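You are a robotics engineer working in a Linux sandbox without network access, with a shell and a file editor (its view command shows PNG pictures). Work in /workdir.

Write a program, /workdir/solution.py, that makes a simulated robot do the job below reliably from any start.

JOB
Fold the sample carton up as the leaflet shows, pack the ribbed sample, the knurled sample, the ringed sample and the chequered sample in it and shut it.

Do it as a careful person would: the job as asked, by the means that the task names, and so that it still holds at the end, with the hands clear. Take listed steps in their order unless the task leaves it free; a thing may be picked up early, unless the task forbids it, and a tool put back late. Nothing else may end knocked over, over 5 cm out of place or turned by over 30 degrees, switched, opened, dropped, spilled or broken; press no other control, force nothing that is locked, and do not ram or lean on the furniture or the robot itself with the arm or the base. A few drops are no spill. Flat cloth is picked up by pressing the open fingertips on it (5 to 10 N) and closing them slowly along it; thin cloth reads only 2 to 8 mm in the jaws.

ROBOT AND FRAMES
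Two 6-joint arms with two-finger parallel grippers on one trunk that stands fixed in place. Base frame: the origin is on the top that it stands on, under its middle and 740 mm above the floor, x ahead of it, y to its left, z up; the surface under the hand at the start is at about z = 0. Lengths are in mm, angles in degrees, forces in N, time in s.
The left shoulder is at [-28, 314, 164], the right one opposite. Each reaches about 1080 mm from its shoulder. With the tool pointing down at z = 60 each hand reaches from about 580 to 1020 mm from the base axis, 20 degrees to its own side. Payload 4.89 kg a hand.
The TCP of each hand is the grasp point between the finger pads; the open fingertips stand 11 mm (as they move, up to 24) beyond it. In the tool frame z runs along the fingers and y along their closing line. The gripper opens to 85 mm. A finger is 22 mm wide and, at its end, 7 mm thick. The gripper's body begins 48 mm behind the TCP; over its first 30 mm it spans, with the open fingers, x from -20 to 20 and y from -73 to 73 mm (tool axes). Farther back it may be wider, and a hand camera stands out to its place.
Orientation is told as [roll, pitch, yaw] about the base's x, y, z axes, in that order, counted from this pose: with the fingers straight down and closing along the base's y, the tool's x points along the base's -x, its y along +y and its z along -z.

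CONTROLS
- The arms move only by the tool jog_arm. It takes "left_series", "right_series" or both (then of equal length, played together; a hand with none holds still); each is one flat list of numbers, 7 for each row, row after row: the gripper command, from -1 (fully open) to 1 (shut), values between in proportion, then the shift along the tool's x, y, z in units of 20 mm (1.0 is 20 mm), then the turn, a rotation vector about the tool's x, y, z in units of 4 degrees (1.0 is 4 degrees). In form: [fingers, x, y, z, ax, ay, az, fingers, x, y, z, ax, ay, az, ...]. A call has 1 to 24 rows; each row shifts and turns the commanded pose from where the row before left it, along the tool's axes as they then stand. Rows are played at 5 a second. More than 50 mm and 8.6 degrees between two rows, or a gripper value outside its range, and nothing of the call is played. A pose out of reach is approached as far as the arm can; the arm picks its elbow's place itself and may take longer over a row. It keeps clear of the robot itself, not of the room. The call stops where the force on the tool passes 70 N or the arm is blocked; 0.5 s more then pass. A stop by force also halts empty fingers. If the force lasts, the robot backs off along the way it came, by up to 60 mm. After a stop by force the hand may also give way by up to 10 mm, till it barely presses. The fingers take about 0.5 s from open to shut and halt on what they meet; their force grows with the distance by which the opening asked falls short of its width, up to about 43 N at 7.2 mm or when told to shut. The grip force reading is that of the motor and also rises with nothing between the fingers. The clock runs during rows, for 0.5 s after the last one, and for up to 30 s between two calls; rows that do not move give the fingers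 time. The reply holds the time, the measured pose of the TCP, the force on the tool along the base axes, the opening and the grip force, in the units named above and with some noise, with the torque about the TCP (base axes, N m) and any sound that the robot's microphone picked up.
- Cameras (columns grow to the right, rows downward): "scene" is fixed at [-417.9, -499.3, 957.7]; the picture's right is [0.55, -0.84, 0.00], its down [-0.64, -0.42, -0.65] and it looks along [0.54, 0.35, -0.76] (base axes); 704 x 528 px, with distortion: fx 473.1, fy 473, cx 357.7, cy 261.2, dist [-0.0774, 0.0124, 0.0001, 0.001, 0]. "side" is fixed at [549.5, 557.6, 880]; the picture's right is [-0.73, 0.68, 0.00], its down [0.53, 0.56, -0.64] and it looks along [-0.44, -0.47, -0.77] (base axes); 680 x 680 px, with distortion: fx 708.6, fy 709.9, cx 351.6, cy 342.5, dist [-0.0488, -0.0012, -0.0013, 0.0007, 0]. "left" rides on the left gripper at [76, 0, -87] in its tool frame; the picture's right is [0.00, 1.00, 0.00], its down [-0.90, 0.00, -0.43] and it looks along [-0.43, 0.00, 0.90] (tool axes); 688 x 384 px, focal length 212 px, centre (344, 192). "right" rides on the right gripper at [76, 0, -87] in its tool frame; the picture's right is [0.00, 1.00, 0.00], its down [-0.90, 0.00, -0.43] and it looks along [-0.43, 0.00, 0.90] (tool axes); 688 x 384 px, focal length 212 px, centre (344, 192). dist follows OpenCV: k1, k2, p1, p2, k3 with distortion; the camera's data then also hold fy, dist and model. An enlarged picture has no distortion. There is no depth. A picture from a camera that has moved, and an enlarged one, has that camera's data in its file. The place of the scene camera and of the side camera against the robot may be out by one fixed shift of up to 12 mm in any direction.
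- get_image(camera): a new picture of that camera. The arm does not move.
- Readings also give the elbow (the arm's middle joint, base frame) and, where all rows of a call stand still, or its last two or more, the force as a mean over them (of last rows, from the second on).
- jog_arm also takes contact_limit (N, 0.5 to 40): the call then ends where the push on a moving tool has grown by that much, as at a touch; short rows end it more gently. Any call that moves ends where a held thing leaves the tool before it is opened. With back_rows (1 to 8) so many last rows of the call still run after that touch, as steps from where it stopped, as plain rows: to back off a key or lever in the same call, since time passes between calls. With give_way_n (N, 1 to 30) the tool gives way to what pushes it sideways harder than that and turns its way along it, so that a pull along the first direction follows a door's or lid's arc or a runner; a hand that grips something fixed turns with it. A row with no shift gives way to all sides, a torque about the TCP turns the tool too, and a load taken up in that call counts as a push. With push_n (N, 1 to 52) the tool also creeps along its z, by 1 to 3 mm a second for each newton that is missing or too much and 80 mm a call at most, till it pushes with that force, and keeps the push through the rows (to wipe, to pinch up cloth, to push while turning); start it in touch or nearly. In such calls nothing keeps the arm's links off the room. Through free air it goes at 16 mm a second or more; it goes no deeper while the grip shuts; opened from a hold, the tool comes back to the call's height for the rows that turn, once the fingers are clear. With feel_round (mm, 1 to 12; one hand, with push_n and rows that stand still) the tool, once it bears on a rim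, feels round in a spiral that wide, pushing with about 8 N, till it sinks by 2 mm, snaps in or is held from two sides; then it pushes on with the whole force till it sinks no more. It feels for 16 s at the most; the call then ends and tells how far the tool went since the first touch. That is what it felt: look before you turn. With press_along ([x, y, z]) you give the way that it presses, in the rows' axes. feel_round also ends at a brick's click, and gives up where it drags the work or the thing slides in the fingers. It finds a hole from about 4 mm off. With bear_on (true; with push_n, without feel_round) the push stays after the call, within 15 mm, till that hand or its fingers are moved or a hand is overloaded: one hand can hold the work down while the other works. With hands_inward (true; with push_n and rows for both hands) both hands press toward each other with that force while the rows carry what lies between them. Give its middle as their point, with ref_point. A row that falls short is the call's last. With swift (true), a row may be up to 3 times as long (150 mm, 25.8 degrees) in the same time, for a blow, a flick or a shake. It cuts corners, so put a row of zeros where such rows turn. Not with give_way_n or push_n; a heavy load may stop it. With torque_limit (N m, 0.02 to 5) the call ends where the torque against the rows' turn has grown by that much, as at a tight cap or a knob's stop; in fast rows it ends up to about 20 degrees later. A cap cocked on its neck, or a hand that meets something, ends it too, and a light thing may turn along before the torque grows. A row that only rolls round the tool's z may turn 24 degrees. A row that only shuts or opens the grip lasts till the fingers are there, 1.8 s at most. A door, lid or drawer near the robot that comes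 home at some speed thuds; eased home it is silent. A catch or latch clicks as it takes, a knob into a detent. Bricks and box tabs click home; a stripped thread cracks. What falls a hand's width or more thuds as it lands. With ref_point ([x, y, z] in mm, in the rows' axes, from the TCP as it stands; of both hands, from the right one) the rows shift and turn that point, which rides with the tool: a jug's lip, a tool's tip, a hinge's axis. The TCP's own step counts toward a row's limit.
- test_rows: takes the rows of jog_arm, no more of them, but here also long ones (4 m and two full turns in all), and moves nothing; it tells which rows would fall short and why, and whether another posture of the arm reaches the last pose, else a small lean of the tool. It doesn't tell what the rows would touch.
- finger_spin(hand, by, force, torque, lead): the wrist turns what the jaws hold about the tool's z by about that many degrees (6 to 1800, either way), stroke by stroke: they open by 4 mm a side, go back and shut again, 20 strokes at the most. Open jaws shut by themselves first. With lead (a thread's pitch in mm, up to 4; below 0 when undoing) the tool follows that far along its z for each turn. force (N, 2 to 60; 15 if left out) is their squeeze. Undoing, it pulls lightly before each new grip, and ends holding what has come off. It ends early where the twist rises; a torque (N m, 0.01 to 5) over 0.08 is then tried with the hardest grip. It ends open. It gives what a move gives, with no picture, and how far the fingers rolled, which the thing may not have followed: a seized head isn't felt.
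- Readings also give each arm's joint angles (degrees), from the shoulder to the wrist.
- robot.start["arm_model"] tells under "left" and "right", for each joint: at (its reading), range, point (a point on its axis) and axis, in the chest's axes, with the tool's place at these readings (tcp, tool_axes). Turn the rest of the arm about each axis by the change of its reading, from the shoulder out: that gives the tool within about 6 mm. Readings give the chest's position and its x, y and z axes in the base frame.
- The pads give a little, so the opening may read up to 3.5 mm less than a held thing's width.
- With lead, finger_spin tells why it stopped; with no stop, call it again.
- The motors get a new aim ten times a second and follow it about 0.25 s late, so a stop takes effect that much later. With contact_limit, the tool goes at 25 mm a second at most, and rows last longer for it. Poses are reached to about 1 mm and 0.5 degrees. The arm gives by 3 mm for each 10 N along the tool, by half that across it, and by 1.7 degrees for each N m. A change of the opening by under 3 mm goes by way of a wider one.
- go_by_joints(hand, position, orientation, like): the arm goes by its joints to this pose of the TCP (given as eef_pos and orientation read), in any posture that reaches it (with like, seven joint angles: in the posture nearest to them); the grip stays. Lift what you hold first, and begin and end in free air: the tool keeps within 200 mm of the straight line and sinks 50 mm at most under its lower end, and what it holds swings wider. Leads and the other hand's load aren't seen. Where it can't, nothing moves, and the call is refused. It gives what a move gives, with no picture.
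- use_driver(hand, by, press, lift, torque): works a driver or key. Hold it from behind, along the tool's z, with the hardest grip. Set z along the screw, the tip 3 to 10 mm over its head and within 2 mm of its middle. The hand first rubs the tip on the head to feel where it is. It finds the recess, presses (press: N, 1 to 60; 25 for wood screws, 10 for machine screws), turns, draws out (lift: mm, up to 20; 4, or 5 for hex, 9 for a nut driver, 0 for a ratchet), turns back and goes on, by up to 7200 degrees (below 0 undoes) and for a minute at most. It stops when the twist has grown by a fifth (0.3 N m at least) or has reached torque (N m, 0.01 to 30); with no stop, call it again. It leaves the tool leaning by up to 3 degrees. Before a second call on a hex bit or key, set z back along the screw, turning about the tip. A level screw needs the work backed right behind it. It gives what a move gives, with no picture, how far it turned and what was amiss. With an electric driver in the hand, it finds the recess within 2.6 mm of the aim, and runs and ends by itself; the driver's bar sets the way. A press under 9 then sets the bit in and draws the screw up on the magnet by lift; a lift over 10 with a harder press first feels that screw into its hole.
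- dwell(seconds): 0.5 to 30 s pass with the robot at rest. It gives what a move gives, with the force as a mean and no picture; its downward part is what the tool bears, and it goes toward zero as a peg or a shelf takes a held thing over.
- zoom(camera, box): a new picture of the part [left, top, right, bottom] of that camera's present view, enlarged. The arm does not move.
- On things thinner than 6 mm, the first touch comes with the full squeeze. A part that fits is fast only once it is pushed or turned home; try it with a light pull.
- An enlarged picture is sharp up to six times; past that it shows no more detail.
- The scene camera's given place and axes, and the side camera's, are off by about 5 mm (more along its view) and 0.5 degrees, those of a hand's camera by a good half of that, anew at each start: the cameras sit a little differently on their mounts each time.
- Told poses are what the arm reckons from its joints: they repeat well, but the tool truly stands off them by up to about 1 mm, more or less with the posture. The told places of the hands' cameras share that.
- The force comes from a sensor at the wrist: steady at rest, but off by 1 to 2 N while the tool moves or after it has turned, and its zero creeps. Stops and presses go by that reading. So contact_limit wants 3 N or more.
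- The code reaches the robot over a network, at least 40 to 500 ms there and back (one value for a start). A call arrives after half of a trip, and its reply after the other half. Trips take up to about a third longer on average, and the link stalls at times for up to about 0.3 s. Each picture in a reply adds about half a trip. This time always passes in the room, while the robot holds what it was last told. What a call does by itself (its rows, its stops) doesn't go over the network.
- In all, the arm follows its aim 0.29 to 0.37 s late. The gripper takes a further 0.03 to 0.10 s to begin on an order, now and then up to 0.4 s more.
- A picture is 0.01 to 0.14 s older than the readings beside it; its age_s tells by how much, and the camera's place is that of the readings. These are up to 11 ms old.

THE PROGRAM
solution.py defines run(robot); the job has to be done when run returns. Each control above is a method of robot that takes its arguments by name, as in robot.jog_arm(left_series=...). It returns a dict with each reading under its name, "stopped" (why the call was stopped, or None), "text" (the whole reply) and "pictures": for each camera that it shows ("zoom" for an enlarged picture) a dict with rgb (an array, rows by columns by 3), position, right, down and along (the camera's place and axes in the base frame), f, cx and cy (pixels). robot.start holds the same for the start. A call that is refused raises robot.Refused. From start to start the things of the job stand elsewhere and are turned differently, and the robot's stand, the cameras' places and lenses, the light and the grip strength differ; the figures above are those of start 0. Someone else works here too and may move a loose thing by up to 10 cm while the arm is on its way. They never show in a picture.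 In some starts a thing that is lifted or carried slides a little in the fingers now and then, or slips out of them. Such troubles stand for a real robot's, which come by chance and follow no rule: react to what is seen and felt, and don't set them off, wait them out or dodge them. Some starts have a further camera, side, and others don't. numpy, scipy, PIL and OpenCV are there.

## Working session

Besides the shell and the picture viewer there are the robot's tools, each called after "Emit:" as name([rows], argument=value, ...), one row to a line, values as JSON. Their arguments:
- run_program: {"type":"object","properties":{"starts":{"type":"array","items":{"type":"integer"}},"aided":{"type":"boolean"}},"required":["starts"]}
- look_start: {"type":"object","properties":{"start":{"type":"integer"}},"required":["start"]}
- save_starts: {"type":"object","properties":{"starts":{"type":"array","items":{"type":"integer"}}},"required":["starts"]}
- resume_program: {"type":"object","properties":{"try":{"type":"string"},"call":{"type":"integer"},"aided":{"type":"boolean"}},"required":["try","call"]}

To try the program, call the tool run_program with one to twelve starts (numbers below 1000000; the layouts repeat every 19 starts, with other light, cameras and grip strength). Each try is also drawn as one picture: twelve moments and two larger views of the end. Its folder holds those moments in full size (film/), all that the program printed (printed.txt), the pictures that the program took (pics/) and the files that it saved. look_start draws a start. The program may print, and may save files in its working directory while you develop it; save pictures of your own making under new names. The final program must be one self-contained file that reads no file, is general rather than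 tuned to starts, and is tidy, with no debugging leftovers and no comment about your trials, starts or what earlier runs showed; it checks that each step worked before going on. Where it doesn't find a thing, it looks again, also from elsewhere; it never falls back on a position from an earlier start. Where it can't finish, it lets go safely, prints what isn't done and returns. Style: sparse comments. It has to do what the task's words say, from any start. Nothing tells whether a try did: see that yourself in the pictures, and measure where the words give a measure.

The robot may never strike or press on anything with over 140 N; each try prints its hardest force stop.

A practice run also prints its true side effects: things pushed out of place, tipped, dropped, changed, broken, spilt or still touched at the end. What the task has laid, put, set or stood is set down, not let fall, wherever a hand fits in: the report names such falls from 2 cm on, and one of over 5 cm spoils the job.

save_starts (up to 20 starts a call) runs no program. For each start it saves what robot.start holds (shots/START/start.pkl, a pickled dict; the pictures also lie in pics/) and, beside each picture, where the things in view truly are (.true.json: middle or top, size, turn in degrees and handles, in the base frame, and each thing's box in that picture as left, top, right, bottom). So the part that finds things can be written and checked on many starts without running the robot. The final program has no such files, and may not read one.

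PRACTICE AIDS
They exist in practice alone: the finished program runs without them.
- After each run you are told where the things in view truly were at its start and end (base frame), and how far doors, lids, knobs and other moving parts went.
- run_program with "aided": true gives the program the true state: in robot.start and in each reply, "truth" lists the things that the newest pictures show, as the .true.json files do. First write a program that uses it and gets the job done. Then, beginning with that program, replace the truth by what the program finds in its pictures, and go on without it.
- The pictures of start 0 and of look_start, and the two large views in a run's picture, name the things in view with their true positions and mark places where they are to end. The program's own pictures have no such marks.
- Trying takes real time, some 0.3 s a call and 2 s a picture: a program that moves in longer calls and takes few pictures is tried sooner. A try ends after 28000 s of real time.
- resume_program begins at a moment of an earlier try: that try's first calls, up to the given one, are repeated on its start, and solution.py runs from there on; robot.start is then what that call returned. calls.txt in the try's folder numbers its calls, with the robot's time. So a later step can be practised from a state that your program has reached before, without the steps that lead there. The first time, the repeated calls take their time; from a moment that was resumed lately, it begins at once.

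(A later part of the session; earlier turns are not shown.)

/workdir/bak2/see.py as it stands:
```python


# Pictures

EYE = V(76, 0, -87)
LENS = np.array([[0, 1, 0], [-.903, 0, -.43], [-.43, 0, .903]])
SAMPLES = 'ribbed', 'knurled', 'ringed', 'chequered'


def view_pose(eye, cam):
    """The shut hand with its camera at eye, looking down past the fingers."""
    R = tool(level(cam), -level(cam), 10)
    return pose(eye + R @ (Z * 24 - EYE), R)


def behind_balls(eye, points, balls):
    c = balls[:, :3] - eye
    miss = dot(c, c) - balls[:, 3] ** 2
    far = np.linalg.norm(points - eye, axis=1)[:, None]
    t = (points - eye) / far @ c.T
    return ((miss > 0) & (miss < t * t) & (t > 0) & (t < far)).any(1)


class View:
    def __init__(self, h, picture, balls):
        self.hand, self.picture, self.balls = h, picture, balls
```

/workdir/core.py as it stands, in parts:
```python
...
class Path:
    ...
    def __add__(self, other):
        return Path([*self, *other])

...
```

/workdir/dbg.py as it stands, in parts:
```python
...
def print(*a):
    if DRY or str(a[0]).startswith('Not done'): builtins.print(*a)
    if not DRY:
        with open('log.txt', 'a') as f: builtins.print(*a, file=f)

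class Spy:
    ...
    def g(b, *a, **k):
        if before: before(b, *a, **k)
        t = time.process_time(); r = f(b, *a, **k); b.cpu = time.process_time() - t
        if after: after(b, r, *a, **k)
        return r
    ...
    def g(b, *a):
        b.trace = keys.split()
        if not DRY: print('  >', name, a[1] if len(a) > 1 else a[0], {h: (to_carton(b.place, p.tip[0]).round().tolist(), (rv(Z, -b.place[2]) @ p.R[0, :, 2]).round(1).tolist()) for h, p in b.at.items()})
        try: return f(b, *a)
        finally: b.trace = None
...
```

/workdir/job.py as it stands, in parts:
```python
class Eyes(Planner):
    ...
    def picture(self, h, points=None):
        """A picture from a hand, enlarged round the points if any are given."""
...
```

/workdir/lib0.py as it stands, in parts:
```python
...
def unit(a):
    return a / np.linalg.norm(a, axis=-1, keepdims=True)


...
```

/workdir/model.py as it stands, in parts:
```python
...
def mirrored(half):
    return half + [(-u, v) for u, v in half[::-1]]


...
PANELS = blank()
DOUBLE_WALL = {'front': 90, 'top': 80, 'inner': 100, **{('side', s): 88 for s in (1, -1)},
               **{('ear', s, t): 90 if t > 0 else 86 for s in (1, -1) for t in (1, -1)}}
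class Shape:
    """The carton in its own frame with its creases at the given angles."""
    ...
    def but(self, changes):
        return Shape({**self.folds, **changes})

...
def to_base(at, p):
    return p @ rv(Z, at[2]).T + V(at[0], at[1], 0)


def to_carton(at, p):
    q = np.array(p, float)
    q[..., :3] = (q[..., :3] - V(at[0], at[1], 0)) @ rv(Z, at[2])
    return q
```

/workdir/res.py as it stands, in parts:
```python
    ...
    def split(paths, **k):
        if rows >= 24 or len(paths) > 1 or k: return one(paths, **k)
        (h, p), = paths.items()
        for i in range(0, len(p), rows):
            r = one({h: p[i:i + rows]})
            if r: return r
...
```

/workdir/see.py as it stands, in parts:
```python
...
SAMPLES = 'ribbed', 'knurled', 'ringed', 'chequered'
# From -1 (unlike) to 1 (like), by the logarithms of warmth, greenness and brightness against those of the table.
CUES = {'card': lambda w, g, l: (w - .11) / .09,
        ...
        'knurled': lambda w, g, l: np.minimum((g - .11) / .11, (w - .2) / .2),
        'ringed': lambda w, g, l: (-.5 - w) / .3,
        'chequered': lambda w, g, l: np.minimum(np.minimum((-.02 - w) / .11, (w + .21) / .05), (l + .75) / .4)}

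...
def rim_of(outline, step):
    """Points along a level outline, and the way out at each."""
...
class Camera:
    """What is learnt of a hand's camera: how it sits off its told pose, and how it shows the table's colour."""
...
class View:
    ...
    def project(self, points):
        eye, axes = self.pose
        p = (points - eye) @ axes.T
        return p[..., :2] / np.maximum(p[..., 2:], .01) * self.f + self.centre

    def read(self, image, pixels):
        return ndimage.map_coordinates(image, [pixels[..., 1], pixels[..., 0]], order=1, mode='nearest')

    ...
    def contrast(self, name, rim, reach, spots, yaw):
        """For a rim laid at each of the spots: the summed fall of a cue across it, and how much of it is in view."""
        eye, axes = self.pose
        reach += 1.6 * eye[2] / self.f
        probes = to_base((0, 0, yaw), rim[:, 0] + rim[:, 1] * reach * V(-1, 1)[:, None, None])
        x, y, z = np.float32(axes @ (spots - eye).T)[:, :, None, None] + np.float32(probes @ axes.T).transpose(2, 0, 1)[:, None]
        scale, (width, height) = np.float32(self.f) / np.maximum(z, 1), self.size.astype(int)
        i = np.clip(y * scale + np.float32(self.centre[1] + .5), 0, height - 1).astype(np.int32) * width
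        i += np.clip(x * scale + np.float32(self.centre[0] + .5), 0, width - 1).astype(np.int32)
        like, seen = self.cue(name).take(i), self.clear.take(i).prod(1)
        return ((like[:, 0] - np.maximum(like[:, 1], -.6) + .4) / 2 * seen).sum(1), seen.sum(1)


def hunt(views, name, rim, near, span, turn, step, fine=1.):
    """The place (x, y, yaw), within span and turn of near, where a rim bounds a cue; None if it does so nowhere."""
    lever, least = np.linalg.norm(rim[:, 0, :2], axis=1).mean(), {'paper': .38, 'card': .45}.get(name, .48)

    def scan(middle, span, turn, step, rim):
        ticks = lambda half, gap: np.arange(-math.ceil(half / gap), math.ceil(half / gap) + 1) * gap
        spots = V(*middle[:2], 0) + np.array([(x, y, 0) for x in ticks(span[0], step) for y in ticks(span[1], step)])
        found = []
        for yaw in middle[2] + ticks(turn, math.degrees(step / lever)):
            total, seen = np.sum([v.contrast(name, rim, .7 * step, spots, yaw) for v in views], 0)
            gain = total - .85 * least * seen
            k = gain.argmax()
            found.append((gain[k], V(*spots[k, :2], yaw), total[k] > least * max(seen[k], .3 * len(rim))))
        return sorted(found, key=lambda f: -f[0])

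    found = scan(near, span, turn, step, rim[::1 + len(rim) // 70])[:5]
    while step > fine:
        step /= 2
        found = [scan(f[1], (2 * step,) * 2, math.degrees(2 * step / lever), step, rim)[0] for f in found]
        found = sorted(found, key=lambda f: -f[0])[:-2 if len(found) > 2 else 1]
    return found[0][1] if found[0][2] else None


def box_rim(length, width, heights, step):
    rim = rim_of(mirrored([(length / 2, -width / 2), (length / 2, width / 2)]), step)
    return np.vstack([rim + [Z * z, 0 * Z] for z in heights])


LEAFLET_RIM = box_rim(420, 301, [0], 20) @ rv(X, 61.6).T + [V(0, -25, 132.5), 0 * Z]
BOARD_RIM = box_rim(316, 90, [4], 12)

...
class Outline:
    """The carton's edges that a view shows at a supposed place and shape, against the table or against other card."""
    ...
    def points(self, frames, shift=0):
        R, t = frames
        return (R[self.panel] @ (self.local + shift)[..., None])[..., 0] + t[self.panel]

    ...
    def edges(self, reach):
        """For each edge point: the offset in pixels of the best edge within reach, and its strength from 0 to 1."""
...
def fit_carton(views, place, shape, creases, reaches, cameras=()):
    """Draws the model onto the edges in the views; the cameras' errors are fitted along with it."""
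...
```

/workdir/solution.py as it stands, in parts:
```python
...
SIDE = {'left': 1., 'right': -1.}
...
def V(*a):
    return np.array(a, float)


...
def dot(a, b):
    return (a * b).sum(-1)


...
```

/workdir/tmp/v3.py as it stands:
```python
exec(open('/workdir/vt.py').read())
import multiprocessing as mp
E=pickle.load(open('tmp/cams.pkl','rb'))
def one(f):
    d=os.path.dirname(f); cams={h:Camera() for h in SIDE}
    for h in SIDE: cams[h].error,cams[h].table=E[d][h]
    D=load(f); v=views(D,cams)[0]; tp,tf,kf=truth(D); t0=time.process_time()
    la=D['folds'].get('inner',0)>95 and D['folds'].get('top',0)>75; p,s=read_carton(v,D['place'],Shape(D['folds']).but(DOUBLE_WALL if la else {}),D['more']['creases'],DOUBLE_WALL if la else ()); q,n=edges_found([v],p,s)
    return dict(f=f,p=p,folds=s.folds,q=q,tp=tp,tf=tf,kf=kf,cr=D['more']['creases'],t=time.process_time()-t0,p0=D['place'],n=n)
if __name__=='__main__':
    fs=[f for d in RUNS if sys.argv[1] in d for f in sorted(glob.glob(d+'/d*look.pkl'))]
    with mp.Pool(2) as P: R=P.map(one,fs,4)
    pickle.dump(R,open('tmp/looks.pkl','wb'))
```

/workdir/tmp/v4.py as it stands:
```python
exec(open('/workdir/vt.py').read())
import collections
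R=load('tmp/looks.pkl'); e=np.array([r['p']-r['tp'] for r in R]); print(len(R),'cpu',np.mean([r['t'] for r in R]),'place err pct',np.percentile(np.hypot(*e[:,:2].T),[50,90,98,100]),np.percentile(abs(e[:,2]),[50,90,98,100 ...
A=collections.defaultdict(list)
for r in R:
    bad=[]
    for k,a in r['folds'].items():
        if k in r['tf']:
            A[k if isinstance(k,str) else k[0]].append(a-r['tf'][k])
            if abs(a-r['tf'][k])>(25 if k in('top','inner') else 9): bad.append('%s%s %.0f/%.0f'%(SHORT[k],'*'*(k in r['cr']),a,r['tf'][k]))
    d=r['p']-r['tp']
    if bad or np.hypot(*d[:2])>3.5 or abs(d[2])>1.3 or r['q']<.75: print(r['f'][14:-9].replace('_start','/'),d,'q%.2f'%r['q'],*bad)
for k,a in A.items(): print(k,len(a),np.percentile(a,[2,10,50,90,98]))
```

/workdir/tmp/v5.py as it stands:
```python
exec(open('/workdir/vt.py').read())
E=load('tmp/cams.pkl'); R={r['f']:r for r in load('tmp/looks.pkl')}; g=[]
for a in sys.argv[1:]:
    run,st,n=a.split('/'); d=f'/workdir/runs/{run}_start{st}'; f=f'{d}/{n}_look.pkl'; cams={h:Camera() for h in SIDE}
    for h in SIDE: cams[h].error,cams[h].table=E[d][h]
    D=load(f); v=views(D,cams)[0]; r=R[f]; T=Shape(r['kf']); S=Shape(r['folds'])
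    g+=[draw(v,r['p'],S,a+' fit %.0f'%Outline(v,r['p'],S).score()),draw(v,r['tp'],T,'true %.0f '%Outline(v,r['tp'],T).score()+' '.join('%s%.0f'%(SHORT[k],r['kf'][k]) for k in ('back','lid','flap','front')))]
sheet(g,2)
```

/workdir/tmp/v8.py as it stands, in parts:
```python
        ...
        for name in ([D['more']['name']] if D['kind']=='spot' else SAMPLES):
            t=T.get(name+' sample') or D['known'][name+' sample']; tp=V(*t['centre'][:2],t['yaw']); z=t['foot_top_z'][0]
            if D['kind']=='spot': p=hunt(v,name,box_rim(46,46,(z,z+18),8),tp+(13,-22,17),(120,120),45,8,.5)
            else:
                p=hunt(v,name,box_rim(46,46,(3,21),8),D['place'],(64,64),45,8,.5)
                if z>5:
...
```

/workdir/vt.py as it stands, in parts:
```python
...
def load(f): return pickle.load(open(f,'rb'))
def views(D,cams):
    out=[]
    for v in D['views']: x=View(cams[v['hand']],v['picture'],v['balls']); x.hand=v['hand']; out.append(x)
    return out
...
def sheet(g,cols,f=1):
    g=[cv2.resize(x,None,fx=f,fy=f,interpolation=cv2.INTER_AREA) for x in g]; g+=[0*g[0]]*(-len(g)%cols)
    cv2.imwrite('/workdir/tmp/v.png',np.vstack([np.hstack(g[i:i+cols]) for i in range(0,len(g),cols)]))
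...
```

```bash
cd /workdir && cat > tmp/v9.py <<'EOF'
exec(open('/workdir/vt.py').read())
E=load('tmp/cams.pkl'); g=[]
for a in sys.argv[1:]:
    run,st,n,name=a.split('/'); d=f'/workdir/runs/{run}_start{st}'; f=glob.glob(f'{d}/{n}_*.pkl')[0]; cams={h:Camera() for h in SIDE}
    for h in SIDE: cams[h].error,cams[h].table=E[d][h]
    D=load(f); v=views(D,cams)[0]; T={t['name']:t for t in D['views'][0]['truth']}; t=T.get(name+' sample') or D['known'][name+' sample']; z=t['foot_top_z'][0]
    im=np.ascontiguousarray(v.picture['rgb'][...,::-1]); c=v.clear<.5; im[c]=im[c]*.6+(50,0,0); cu=cv2.cvtColor(np.uint8((v.cue(name)+1)*127),8)
    P=v.project(to_base(V(*t['centre'][:2],t['yaw']),box_rim(46,46,(z,z+18),8)[:,0]))
    for p in P: cv2.circle(cu,tuple(np.int32(p*8)),6,(0,0,255),-1,cv2.LINE_AA,3)
    m=np.clip(P.mean(0).astype(int),(110,80),(578,304)); cr=lambda x:x[m[1]-80:m[1]+80,m[0]-110:m[0]+110]
    x=cv2.resize(np.hstack([cr(im),cr(cu)]),None,fx=1.25,fy=1.25); cv2.putText(x,a[4:],(4,14),0,.45,(0,255,255)); g.append(x)
sheet(g,3)
EOF
python3 tmp/v9.py 060/33/d389/chequered 060/33/d413/knurled 060/39/d323/ringed 060/39/d338/chequered 060/40/d408/chequered 060/41/d374/knurled 060/43/d401/chequered 060/44/d412/knurled 060/45/d398/knurled 060/47/d418/ringed 060/54/d323/ribbed 060/42/d452/knurled 060/42/d397/knurled 060/42/d412/ringed 060/54/d368/chequered
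```

```text
(no output)
```

View /workdir/tmp/v.png

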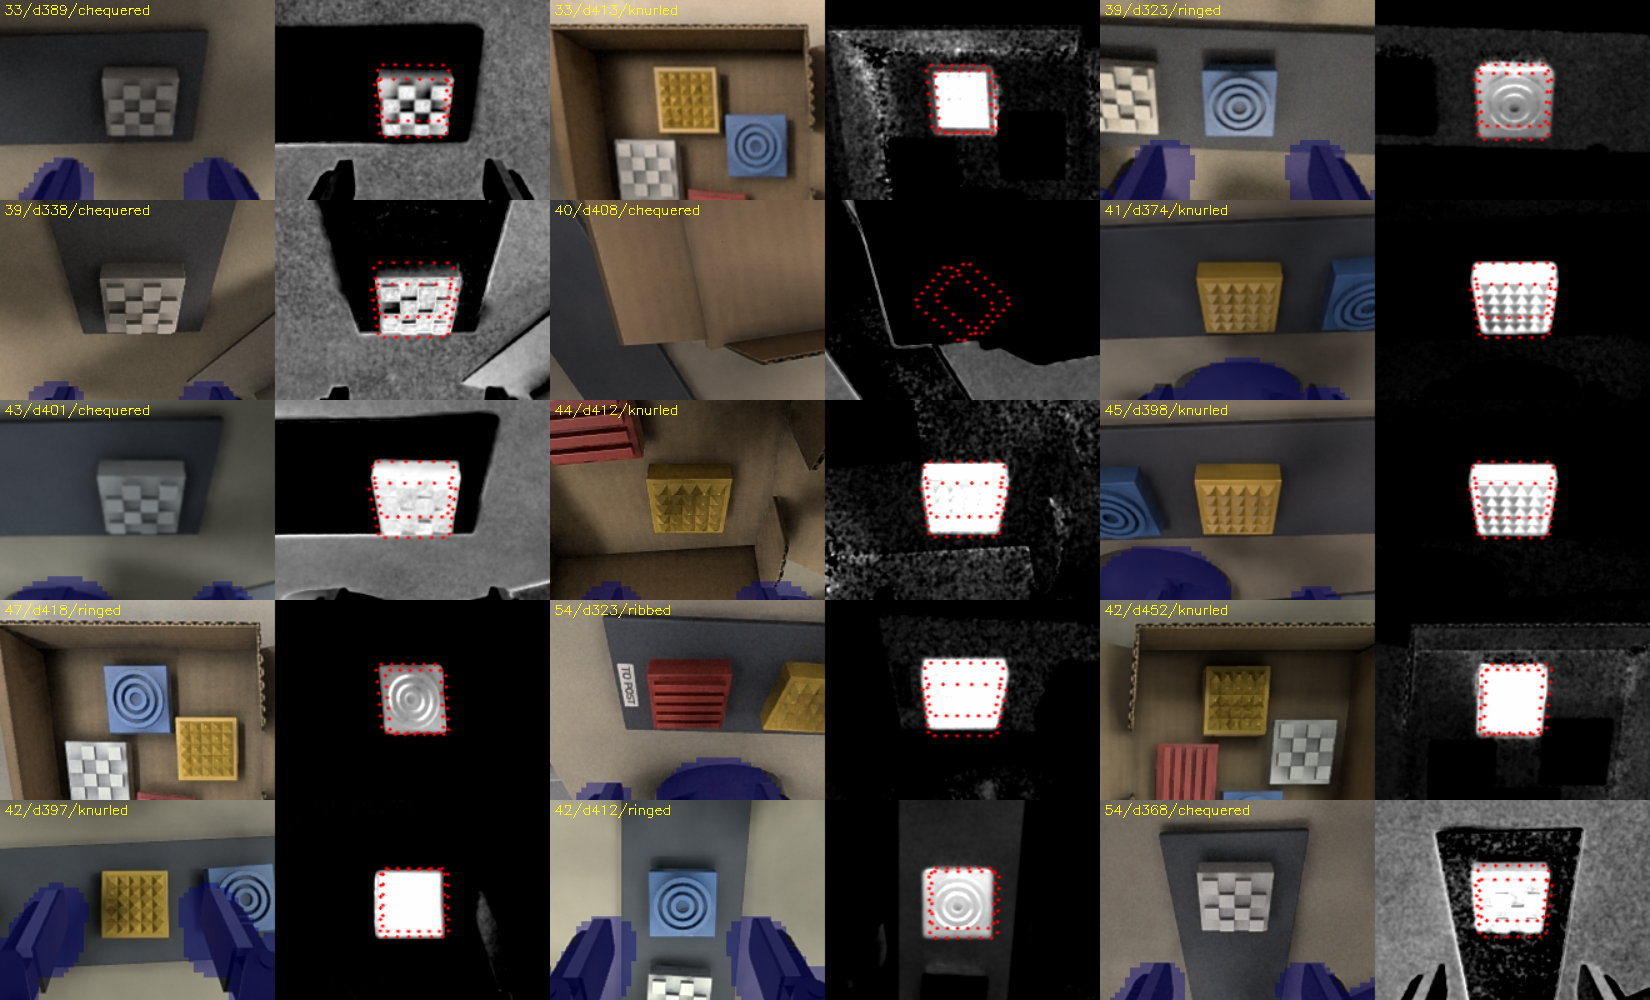

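```bash
cd /workdir && grep -n "SAMPLE MOVED\|MOVED \[" runs/0[56]*/log.txt | grep again | cut -c1-140; python3 - <<'EOF'
def sub(f, a, b):
    s = open(f).read(); assert s.count(a) == 1, (f, a); open(f, 'w').write(s.replace(a, b))
sub('see.py', """        probes = to_base((0, 0, yaw), rim[:, 0] + rim[:, 1] * reach * V(-1, 1)[:, None, None])
""", """        p, out = to_base((0, 0, yaw), rim).transpose(1, 0, 2)
        p = p - Z * THICK.get(name, 0) * (dot(eye - spots.mean(0) - p, out) > 0)[:, None]
        probes = p + out * reach * V(-1, 1)[:, None, None]
""")
sub('see.py', """def box_rim(length, width, heights, step):
    rim = rim_of(mirrored([(length / 2, -width / 2), (length / 2, width / 2)]), step)
    return np.vstack([rim + [Z * z, 0 * Z] for z in heights])
""", """def box_rim(length, width, z, step):
    return rim_of(mirrored([(length / 2, -width / 2), (length / 2, width / 2)]), step) + [Z * z, 0 * Z]
""")
sub('see.py', "box_rim(420, 301, [0], 20)", "box_rim(420, 301, 0, 20)")
sub('see.py', "box_rim(316, 90, [4], 12)", "box_rim(316, 90, 7, 12)")
sub('see.py', "# From -1 (unlike)", "THICK = {'board': 7, **dict.fromkeys(SAMPLES, 16.5)}\n# From -1 (unlike)")
sub('see.py', "(-.5 - w) / .3", "(-.45 - w) / .25")
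sub('see.py', "np.minimum(np.minimum((-.02 - w) / .11, (w + .21) / .05), (l + .75) / .4)", "np.minimum(np.minimum((-.05 - w) / .07, (w + .21) / .05), (l + .8) / .35)")
sub('see.py', "get(name, .48)", "get(name, .52)")
sub('tmp/v8.py', "box_rim(46,46,(z,z+18),8)", "box_rim(46,46,z+16.5,4)")
sub('tmp/v8.py', "box_rim(46,46,(3,21),8)", "box_rim(46,46,19.5,4)")
EOF
export OMP_NUM_THREADS=1 OPENBLAS_NUM_THREADS=1; python3 tmp/v8.py; python3 tmp/v3.py 060_; python3 tmp/v4.py | cut -c1-130 | tail -55
cat > tmp/v10.py <<'EOF'
exec(open('/workdir/vt.py').read())
import collections
A=collections.defaultdict(list)
for r in load('tmp/looks.pkl'):
    if r['q']<.85 or r['folds'].get('lid',0)>10: continue
    v=load(r['f'])['views'][0]; x=unit(V(*v['picture']['right'])*(1,1,0)); e=(r['p']-r['tp'])*(1,1,0)
    A[r['f'][18:25],v['hand'][0]].append((e@x,e@np.cross(x,Z)))
print(*['%s%s n%d %s±%s;'%(k[0][5:],k[1],len(a),np.mean(a,0),np.std(a,0)) for k,a in sorted(A.items())])
EOF
python3 tmp/v10.py
```

```text
runs/053_start21/log.txt:72:Trying again: MOVED [ 2. -2. -6.]
runs/053_start24/log.txt:52:Trying again: MOVED [-12.  25.  -3.]
runs/059_start32/log.txt:84:Trying again: MOVED [-3. 21. -3.]
runs/059_start32/log.txt:91:Trying again: MOVED [-3.  4.  0.]
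runs/059_start33/log.txt:72:Trying again: MOVED [-23.  29.  -1.]
runs/059_start34/log.txt:73:Trying again: MOVED [-14.  20.  -2.]
runs/059_start34/log.txt:78:Trying again: MOVED [-11.  16.  -3.]
runs/059_start34/log.txt:86:Trying again: MOVED [-3.  9. -6.]
runs/059_start35/log.txt:75:Trying again: MOVED [-10.  33.  -2.]
runs/059_start35/log.txt:83:Trying again: MOVED [ 0. 14. -5.]
runs/059_start37/log.txt:80:Trying again: MOVED [-3.  5.  0.]
runs/059_start37/log.txt:88:Trying again: MOVED [-25.  39.  -2.]
runs/059_start38/log.txt:69:Trying again: MOVED [-15.  22.   1.]
runs/059_start39/log.txt:70:Trying again: MOVED [ 1. -7. -6.]
runs/059_start44/log.txt:69:Trying again: MOVED [-16.  24.  -1.]
runs/059_start44/log.txt:78:Trying again: MOVED [-15.  24.  -2.]
runs/059_start44/log.txt:83:Trying again: MOVED [-9. 18. -3.]
runs/059_start46/log.txt:80:Trying again: MOVED [-4. 11. -5.]
runs/059_start46/log.txt:94:Trying again: MOVED [-4. 10. -3.]
runs/059_start49/log.txt:64:Trying again: MOVED [ 5.  6. -5.]
off 060_start33/d413_look.pkl knurled [ 0. -5.  0.]
off 060_start39/d352_look.pkl knurled [ 1.5 -4.5 -1.1]
miss 060_start40/d381_look.pkl knurled 3.0
miss 060_start40/d408_look.pkl chequered 0.0
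miss 060_start40/d424_look.pkl knurled 3.0
off 060_start40/d433_look.pkl knurled [ 0.  -5.5  1. ]
off 060_start42/d412_spot.pkl ringed [ 4.   1.  -0.4]
('look', 'chequered') 30  [1.8 2.6 3.8 1.1 2.2 3.3]
('look', 'knurled') 49  [2.1 3.2 5.5 0.3 1.6 4.3]
('look', 'ribbed') 78  [1.5 2.5 3.6 0.5 1.8 2.2]
('look', 'ringed') 40  [1.3 2.2 3.  1.  1.2 2.3]
('spot', 'chequered') 10  [1.5 2.6 3.5 0.4 0.7 0.7]
('spot', 'knurled') 12  [1.7 3.6 3.9 0.4 0.7 0.8]
('spot', 'ribbed') 13  [1.6 2.4 3.5 0.4 0.7 1.5]
('spot', 'ringed') 9  [2.2 3.1 4.1 0.4 0.7 0.7]
060/33/d132 [0.  0.5 0.4] q0.93 rfe -10/-34
060/33/d242 [ 0.5 -1.   0.4] q0.99 wt* 41/79 iw* -4/100
060/33/d326 [1.4 0.6 0.2] q0.93 llw* -62/94
060/33/d432 [0.5 1.7 0.7] q0.84 lf* 71/91
060/39/d098 [ 0.9 -2.  -0.5] q0.99 rfe* -5/-14
060/39/d188 [ 2.5 -0.2 -0. ] q0.99 wt* 41/80 iw* -1/99
060/39/d243 [-2.1 -1.2  0.2] q0.80 rlw* -10/1
060/39/d374 [-0.3 -1.7 -0.2] q0.79 lf* 32/-26 lid* 36/51
060/39/d387 [-0.9  0.9 -0.3] q0.81 lf* 40/-26 lid* 42/51
060/39/d400 [-0.8  1.3 -0.3] q0.83 lf* 40/-26 lid* 41/51
060/39/d420 [  1.8 -79.   -0.3] q0.55 lf* 60/-24 bw* 70/50
060/40/d255 [-2.   0.2  0.9] q0.99 wt* 38/80
060/40/d314 [-2.6 -2.4  0.5] q0.89
060/40/d334 [-2.3 -2.2  0.7] q0.86 llw* -59/94
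060/40/d452 [ 0.3 -0.8  0.2] q0.94 lf* 66/86
060/41/d234 [ 0.8 -0.  -0.3] q0.99 wt* 41/79
060/42/d057 [-0.3 -1.3  0.3] q0.96 lbe* -11/1
060/42/d300 [-4.2 -0.3  0.6] q0.95
060/42/d355 [-3.9 -1.1  0.3] q0.92
060/42/d370 [-3.4 -1.6  0.4] q0.96
060/42/d477 [-3.4 -1.   0.2] q0.93
060/42/d515 [-4.1 -1.3  0.1] q0.94
060/43/d240 [ 1.  -1.1 -0.3] q0.99 wt* 42/79 iw* -2/100
060/43/d551 [ 2.5 -9.9 -0.7] q0.92 lf* 85/56 bw* 75/62 lid* 38/51
060/44/d247 [-12.6 -10.4   2.5] q0.49 iw* -2/66
060/44/d256 [ 0.5 -0.3  0. ] q0.91 rfe 97/85
060/44/d276 [ 0.4 -1.2 -0. ] q0.94 rfe 107/85
060/44/d299 [-0.1 -0.1 -0.4] q0.94 rfe 107/85
060/44/d308 [ 0.3 -0.6 -0.2] q0.94 rfe 106/85
060/44/d330 [0.1 0.2 0.3] q0.94 rfe 104/85
060/44/d484 [-13.5 -26.1   0.1] q0.66 rs 105/88 lf* 55/-5 rlw 105/93 bw* 60/46 lid* 13/27
060/44/d505 [ 41.7 -10.2 -28. ] q0.34 wt 89/49 lf* 88/-6 rlw 104/93 lid* 8/29
060/47/d125 [-0.1  0.4  0.3] q0.91 rfe -10/-48
060/47/d437 [ 0.6  1.  -0.1] q0.85 lf* 71/91
060/48/d252 [ 0.8 -1.5  0.3] q0.99 iw* -56/109
060/48/d263 [ 0.2 -1.5 -0.3] q1.00 iw 109/65
060/48/d387 [-0.9 -3.5  0.5] q0.96
060/48/d401 [-0.9 -3.5  0.5] q0.95
060/48/d403 [-1.2 -3.3  0.6] q0.95
060/48/d405 [-1.1 -3.4  0.5] q0.95
060/50/d350 [ 0.5  0.1 -0.1] q0.97 rlw* -60/92
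060/50/d451 [ 1.5 -6.6  0.3] q0.74 lf* 68/86 lid* 82/94
060/54/d221 [-0.6 -0.2 -0.3] q0.99 wt* 41/79 iw* -2/100
060/54/d281 [-3.2 -1.5  0.5] q0.90
060/54/d437 [0.1 0.7 1.5] q0.91 llw 107/91
060/54/d482 [-24.5 -86.1   9.1] q0.30 bw* 59/40 lid* 34/11
side 593 [-2.5 -2.  -0.2  1.1  2.9]
ear 922 [-3.8 -1.3  0.4  3.7  5.8]
front 34 [-0.4 -0.1  0.5  1.9  3. ]
top 150 [-38.5 -11.   -2.3   1.5   7.9]
inner 74 [-102.8   -6.9    0.1    3.8   22.2]
wing 281 [-5.3 -1.5 -0.   3.1  4.5]
flap 112 [-19.5  -0.7   1.2   2.7  66.4]
back 101 [-5.2 -4.3 -1.5  0.7 14.1]
lid 109 [-13.8  -1.4   1.7   5.9   7.1]
33l n18 [0.4 0.6]±[0.4 0.9]; 33r n6 [0.6 1.2]±[0.2 0.4]; 39l n14 [1.7 1.3]±[0.4 0.7]; 39r n3 [-1.3  2.1]±[0.1 0.2]; 40l n24 [-0.   0.8]±[1.4 1.2]; 40r n2 [-1.5  0.8]±[0.1 0. ]; 41l n19 [0.2 0.3]±[0.8 0.8]; 41r n1 [1.1 1.2]±[0. 0.]; 42l n26 [0.  0.9]±[0.9 1.8]; 42r n6 [-1.8  1.3]±[0.3 0.9]; 43l n21 [0.6 0.9]±[0.6 0.5]; 43r n4 [-1.8  1.2]±[0.6 0.4]; 44l n21 [0.2 0. ]±[0.6 0.4]; 44r n4 [-0.3 -0.4]±[0.7 0.3]; 45l n22 [0.  0.6]±[0.6 0.7]; 45r n1 [-0.2  1.6]±[0. 0.]; 47l n19 [0.6 0.3]±[0.5 0.7]; 47r n6 [0.3 1.6]±[0.5 0.7]; 48l n34 [-1.1 -0.9]±[1.7 1.1]; 48r n2 [0.1 0.1]±[0.3 0. ]; 50l n16 [ 0.4 -0.2]±[0.5 0.8]; 50r n6 [-1.2  0.4]±[0.9 0.8]; 54l n19 [0.2 0.5]±[0.7 1.4]; 54r n10 [0.8 0.6]±[1.  0.5];
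```

```bash
cd /workdir && python3 tmp/v5.py 060/42/d300 060/48/d387 060/40/d314 060/50/d451; python3 - <<'EOF'
import pickle
for f in ('42/d300','48/d387','40/d314','50/d451'):
    D=pickle.load(open('/workdir/runs/060_start%s_look.pkl'%f,'rb')); v=D['views'][0]
    print(f,v['hand'],[ (t['name'][-6:],t.get('centre') or t.get('top'),t.get('tilt')) for t in v['truth'] if t['name'] in('sample carton','sample carton inside')],D['place'],[round(x) for x in v['picture']['position']])
EOF
```

```text
42/d300 left [('carton', [202.0, 233.0, 2.0], 0), ('inside', [202.0, 232.0, 3.0], None)] [201. 234. -12.] [165, 119, 330]
48/d387 left [('carton', [121.0, 170.0, 2.0], 0), ('inside', [122.0, 168.0, 3.0], None)] [121. 170.  19.] [145, 91, 331]
40/d314 left [('carton', [144.0, 156.0, 2.0], 0), ('inside', [145.0, 154.0, 3.0], None)] [144. 155.  10.] [159, 39, 331]
50/d451 right [('carton', [246.0, 120.0, 2.0], 0), ('inside', [246.0, 118.0, 3.0], None)] [246. 118.   0.] [246, 117, 331]
```

View /workdir/tmp/v.png

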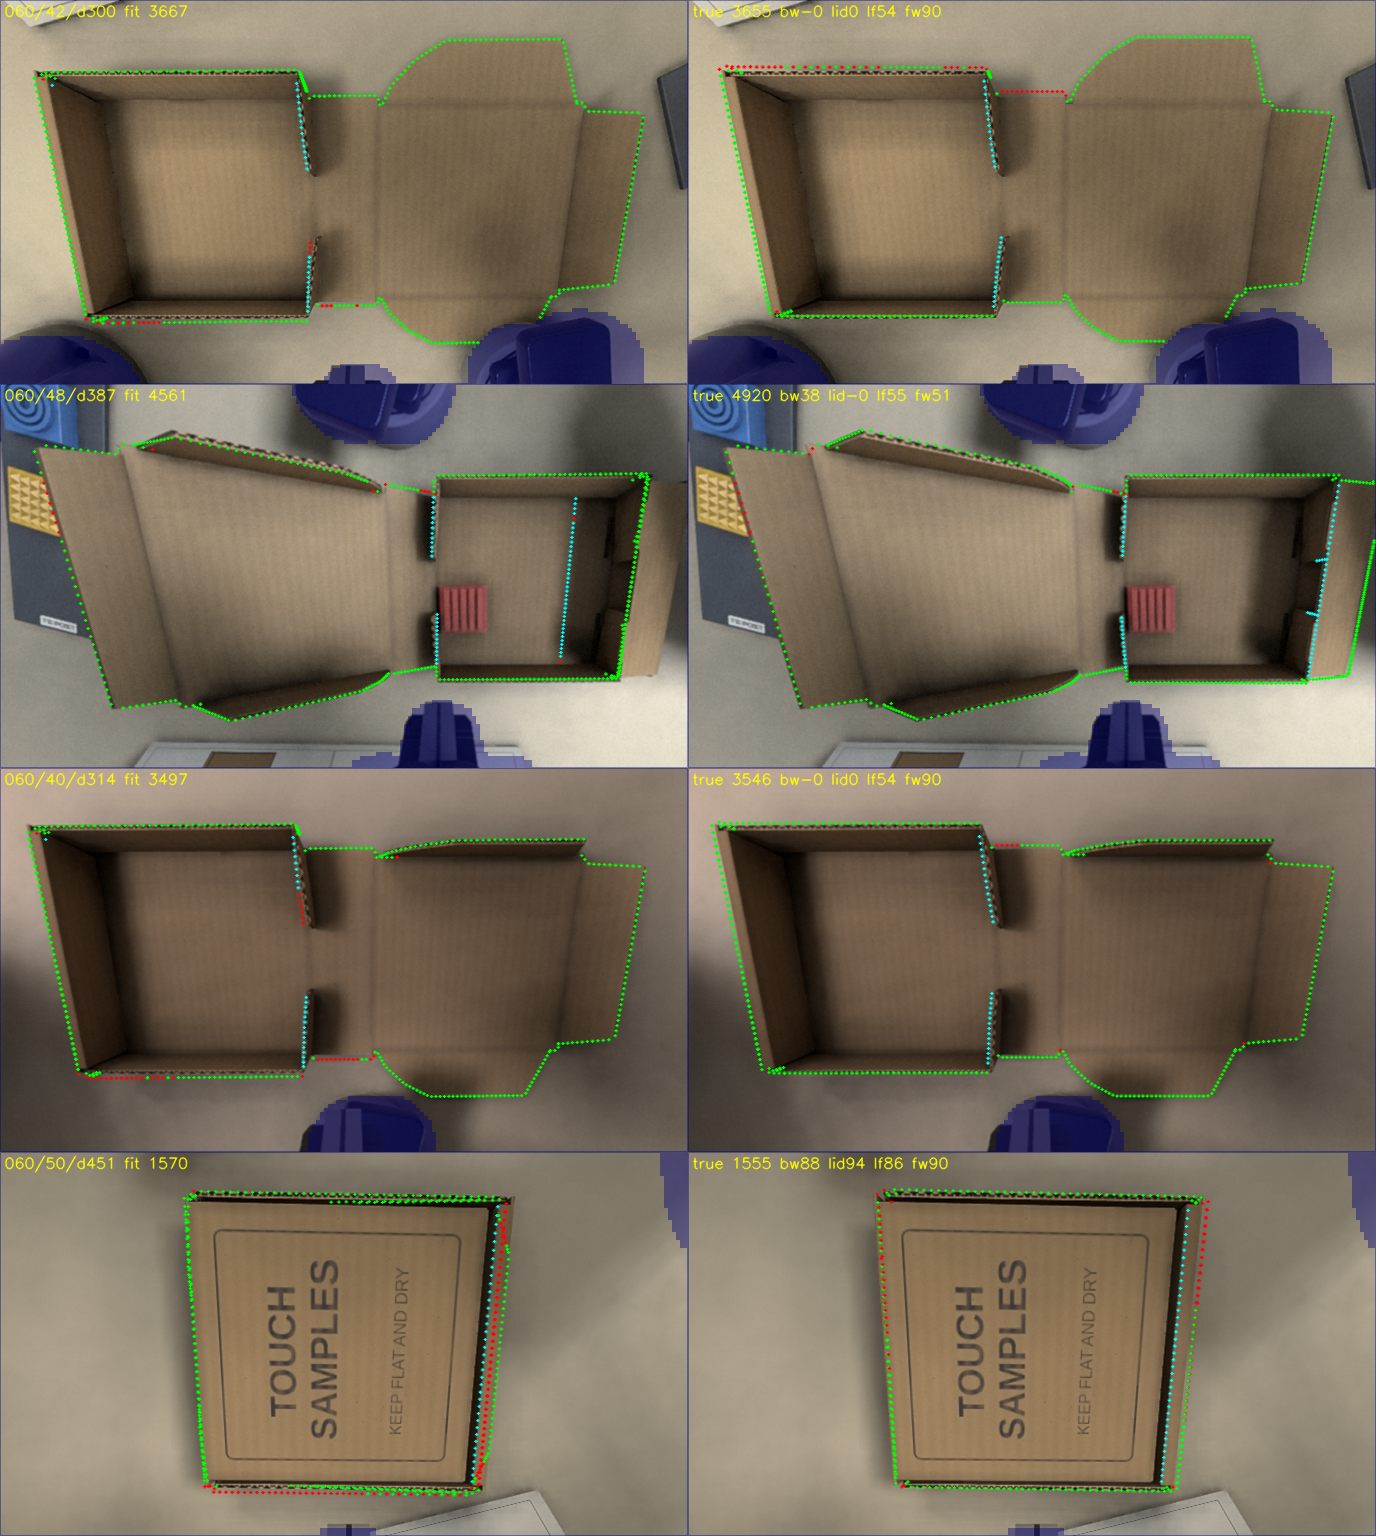

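```bash
cd /workdir && cat > tmp/v11.py <<'EOF'
exec(open('/workdir/vt.py').read())
import collections
E=load('tmp/cams.pkl'); A=collections.defaultdict(list); N=list(PANELS)
for r in load('tmp/looks.pkl'):
    d=os.path.dirname(r['f'])
    if d[-2:] in('44','48') or r['folds'].get('inner',0)<95 or r['q']<.7: continue
    shut=r['kf'].get('lid',0)>90
    if not shut and r['kf'].get('lid',0)>5: continue
    cams={h:Camera() for h in SIDE}
    for h in SIDE: cams[h].error,cams[h].table=E[d][h]
    v=views(load(r['f']),cams)[0]; S=Shape({k:a for k,a in r['kf'].items()}).but(DOUBLE_WALL)
    p,S=fit_carton([v],r['tp'],S,[k for k in('flap',('wing',1),('wing',-1),'back') if S[k]>5 and not shut],(12,9,9))
    o=Outline(v,p,S); m,st=o.edges(7); P=to_carton(p,o.points(o.frames))
    for k,l,mm,ss,sc,ou,q in zip(o.panel,o.local,m,st,o.scale,o.outer,P):
        e=EDGES[np.linalg.norm(EDGES[:,0,:2]-l[:2],axis=1).__add__(99*(EDGE_PANEL!=k)).argmin(),1]
        n=N[k] if isinstance(N[k],str) else N[k][0]+('' if len(N[k])<3 else 'F' if N[k][2]>0 else 'B')
        if ss>.6: A['shut' if shut else 'up' if S['back']>10 else 'flat',n,'%.1f,%.1f'%(abs(e[0]),e[1]),int(l[2]),'S' if ou else 'I'].append(mm/sc)
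for k,a in sorted(A.items()):
    if len(a)>(25 if k[0]=='shut' else 250): print(*k,len(a),np.percentile(a,[25,50,75]))
EOF
python3 tmp/v11.py
```

```text
flat back 1.0,-0.0 3 S 1375 [-2.8 -2.3 -1.9]
flat earB 0.9,-0.4 3 I 609 [-3.6 -2.2 -1.4]
flat earB 1.0,-0.0 3 I 460 [-0.8  0.1  0.7]
flat earB 1.0,0.0 3 I 461 [-3.4 -1.5 -0. ]
flat earF 0.0,-1.0 3 S 260 [-2.2 -1.3  0.2]
flat flap 0.0,-1.0 0 S 1199 [-0.1  0.   0.1]
flat flap 0.0,-1.0 3 S 382 [-1.  -0.8 -0.4]
flat flap 1.0,-0.2 3 S 1085 [-0.1  0.3  0.6]
flat front 0.0,1.0 0 S 2249 [-0.2 -0.   0.2]
flat front 1.0,-0.0 3 S 345 [-2.2 -0.8  0.2]
flat lid 1.0,-0.0 3 S 570 [0.7 1.4 3.3]
flat side 1.0,-0.0 0 S 2266 [-2.3 -1.3 -0.7]
flat side 1.0,0.0 0 S 2268 [-2.3 -0.7 -0.5]
flat top 0.0,-1.0 0 S 2148 [-0.2  0.   0.2]
flat wing 0.4,-0.9 3 S 643 [-0.4 -0.   0.2]
flat wing 0.7,0.7 0 S 258 [-0.   0.2  0.7]
flat wing 0.7,0.7 3 S 323 [-0.1  0.3  0.6]
flat wing 0.9,0.5 0 S 287 [-0.1  0.   0.2]
flat wing 0.9,0.5 3 S 345 [-0.7 -0.5 -0.3]
flat wing 1.0,-0.0 0 S 660 [-0.2  0.   0.1]
flat wing 1.0,-0.0 3 S 462 [-0.3  0.   0.2]
flat wing 1.0,0.0 3 S 508 [-0.2  0.   0.3]
shut back 0.0,-1.0 0 S 82 [-0.1  0.1  0.1]
shut front 0.0,1.0 0 S 84 [-0.1 -0.   0.1]
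shut lid 0.0,1.0 0 S 76 [0.5 0.6 0.7]
shut side 1.0,-0.0 0 S 84 [-3.1 -2.9 -2.7]
shut side 1.0,0.0 0 S 84 [-0.4 -0.2 -0.1]
shut top 0.0,-1.0 0 S 80 [0.1 0.2 0.4]
shut top 0.0,1.0 3 I 78 [-1.2 -1.1 -0.8]
up back 1.0,-0.0 3 S 1794 [-2.8 -2.2 -1.6]
up earB 0.9,-0.4 0 I 690 [-0.8 -0.   0.7]
up earB 1.0,-0.0 0 I 399 [-0.8 -0.2  0.2]
up earB 1.0,0.0 0 I 406 [-0.9 -0.1  0.5]
up earF 0.0,-1.0 3 S 320 [-3.3 -1.6 -0.8]
up flap 0.0,-1.0 0 S 2042 [-0.1 -0.   0.1]
up flap 1.0,-0.2 3 S 1319 [-0.2  0.   0.2]
up front 0.0,1.0 0 S 2844 [-0.2 -0.   0.2]
up front 1.0,-0.0 3 S 297 [-2.2 -1.2  0.1]
up lid 1.0,-0.0 3 S 505 [0.6 0.9 2. ]
up side 1.0,-0.0 0 S 2898 [-2.7 -2.  -1. ]
up side 1.0,0.0 0 S 2877 [-2.1 -0.9 -0.7]
up top 0.0,-1.0 0 S 2717 [-0.1  0.1  0.3]
up wing 0.4,-0.9 0 S 1263 [-0.2 -0.   0.2]
up wing 0.7,0.7 0 S 730 [-0.3 -0.   0.3]
up wing 0.9,0.5 0 S 966 [-0.3 -0.1  0. ]
up wing 1.0,-0.0 0 S 1441 [-0.1  0.   0.2]
up wing 1.0,0.0 0 S 1511 [-0.1  0.1  0.2]
```

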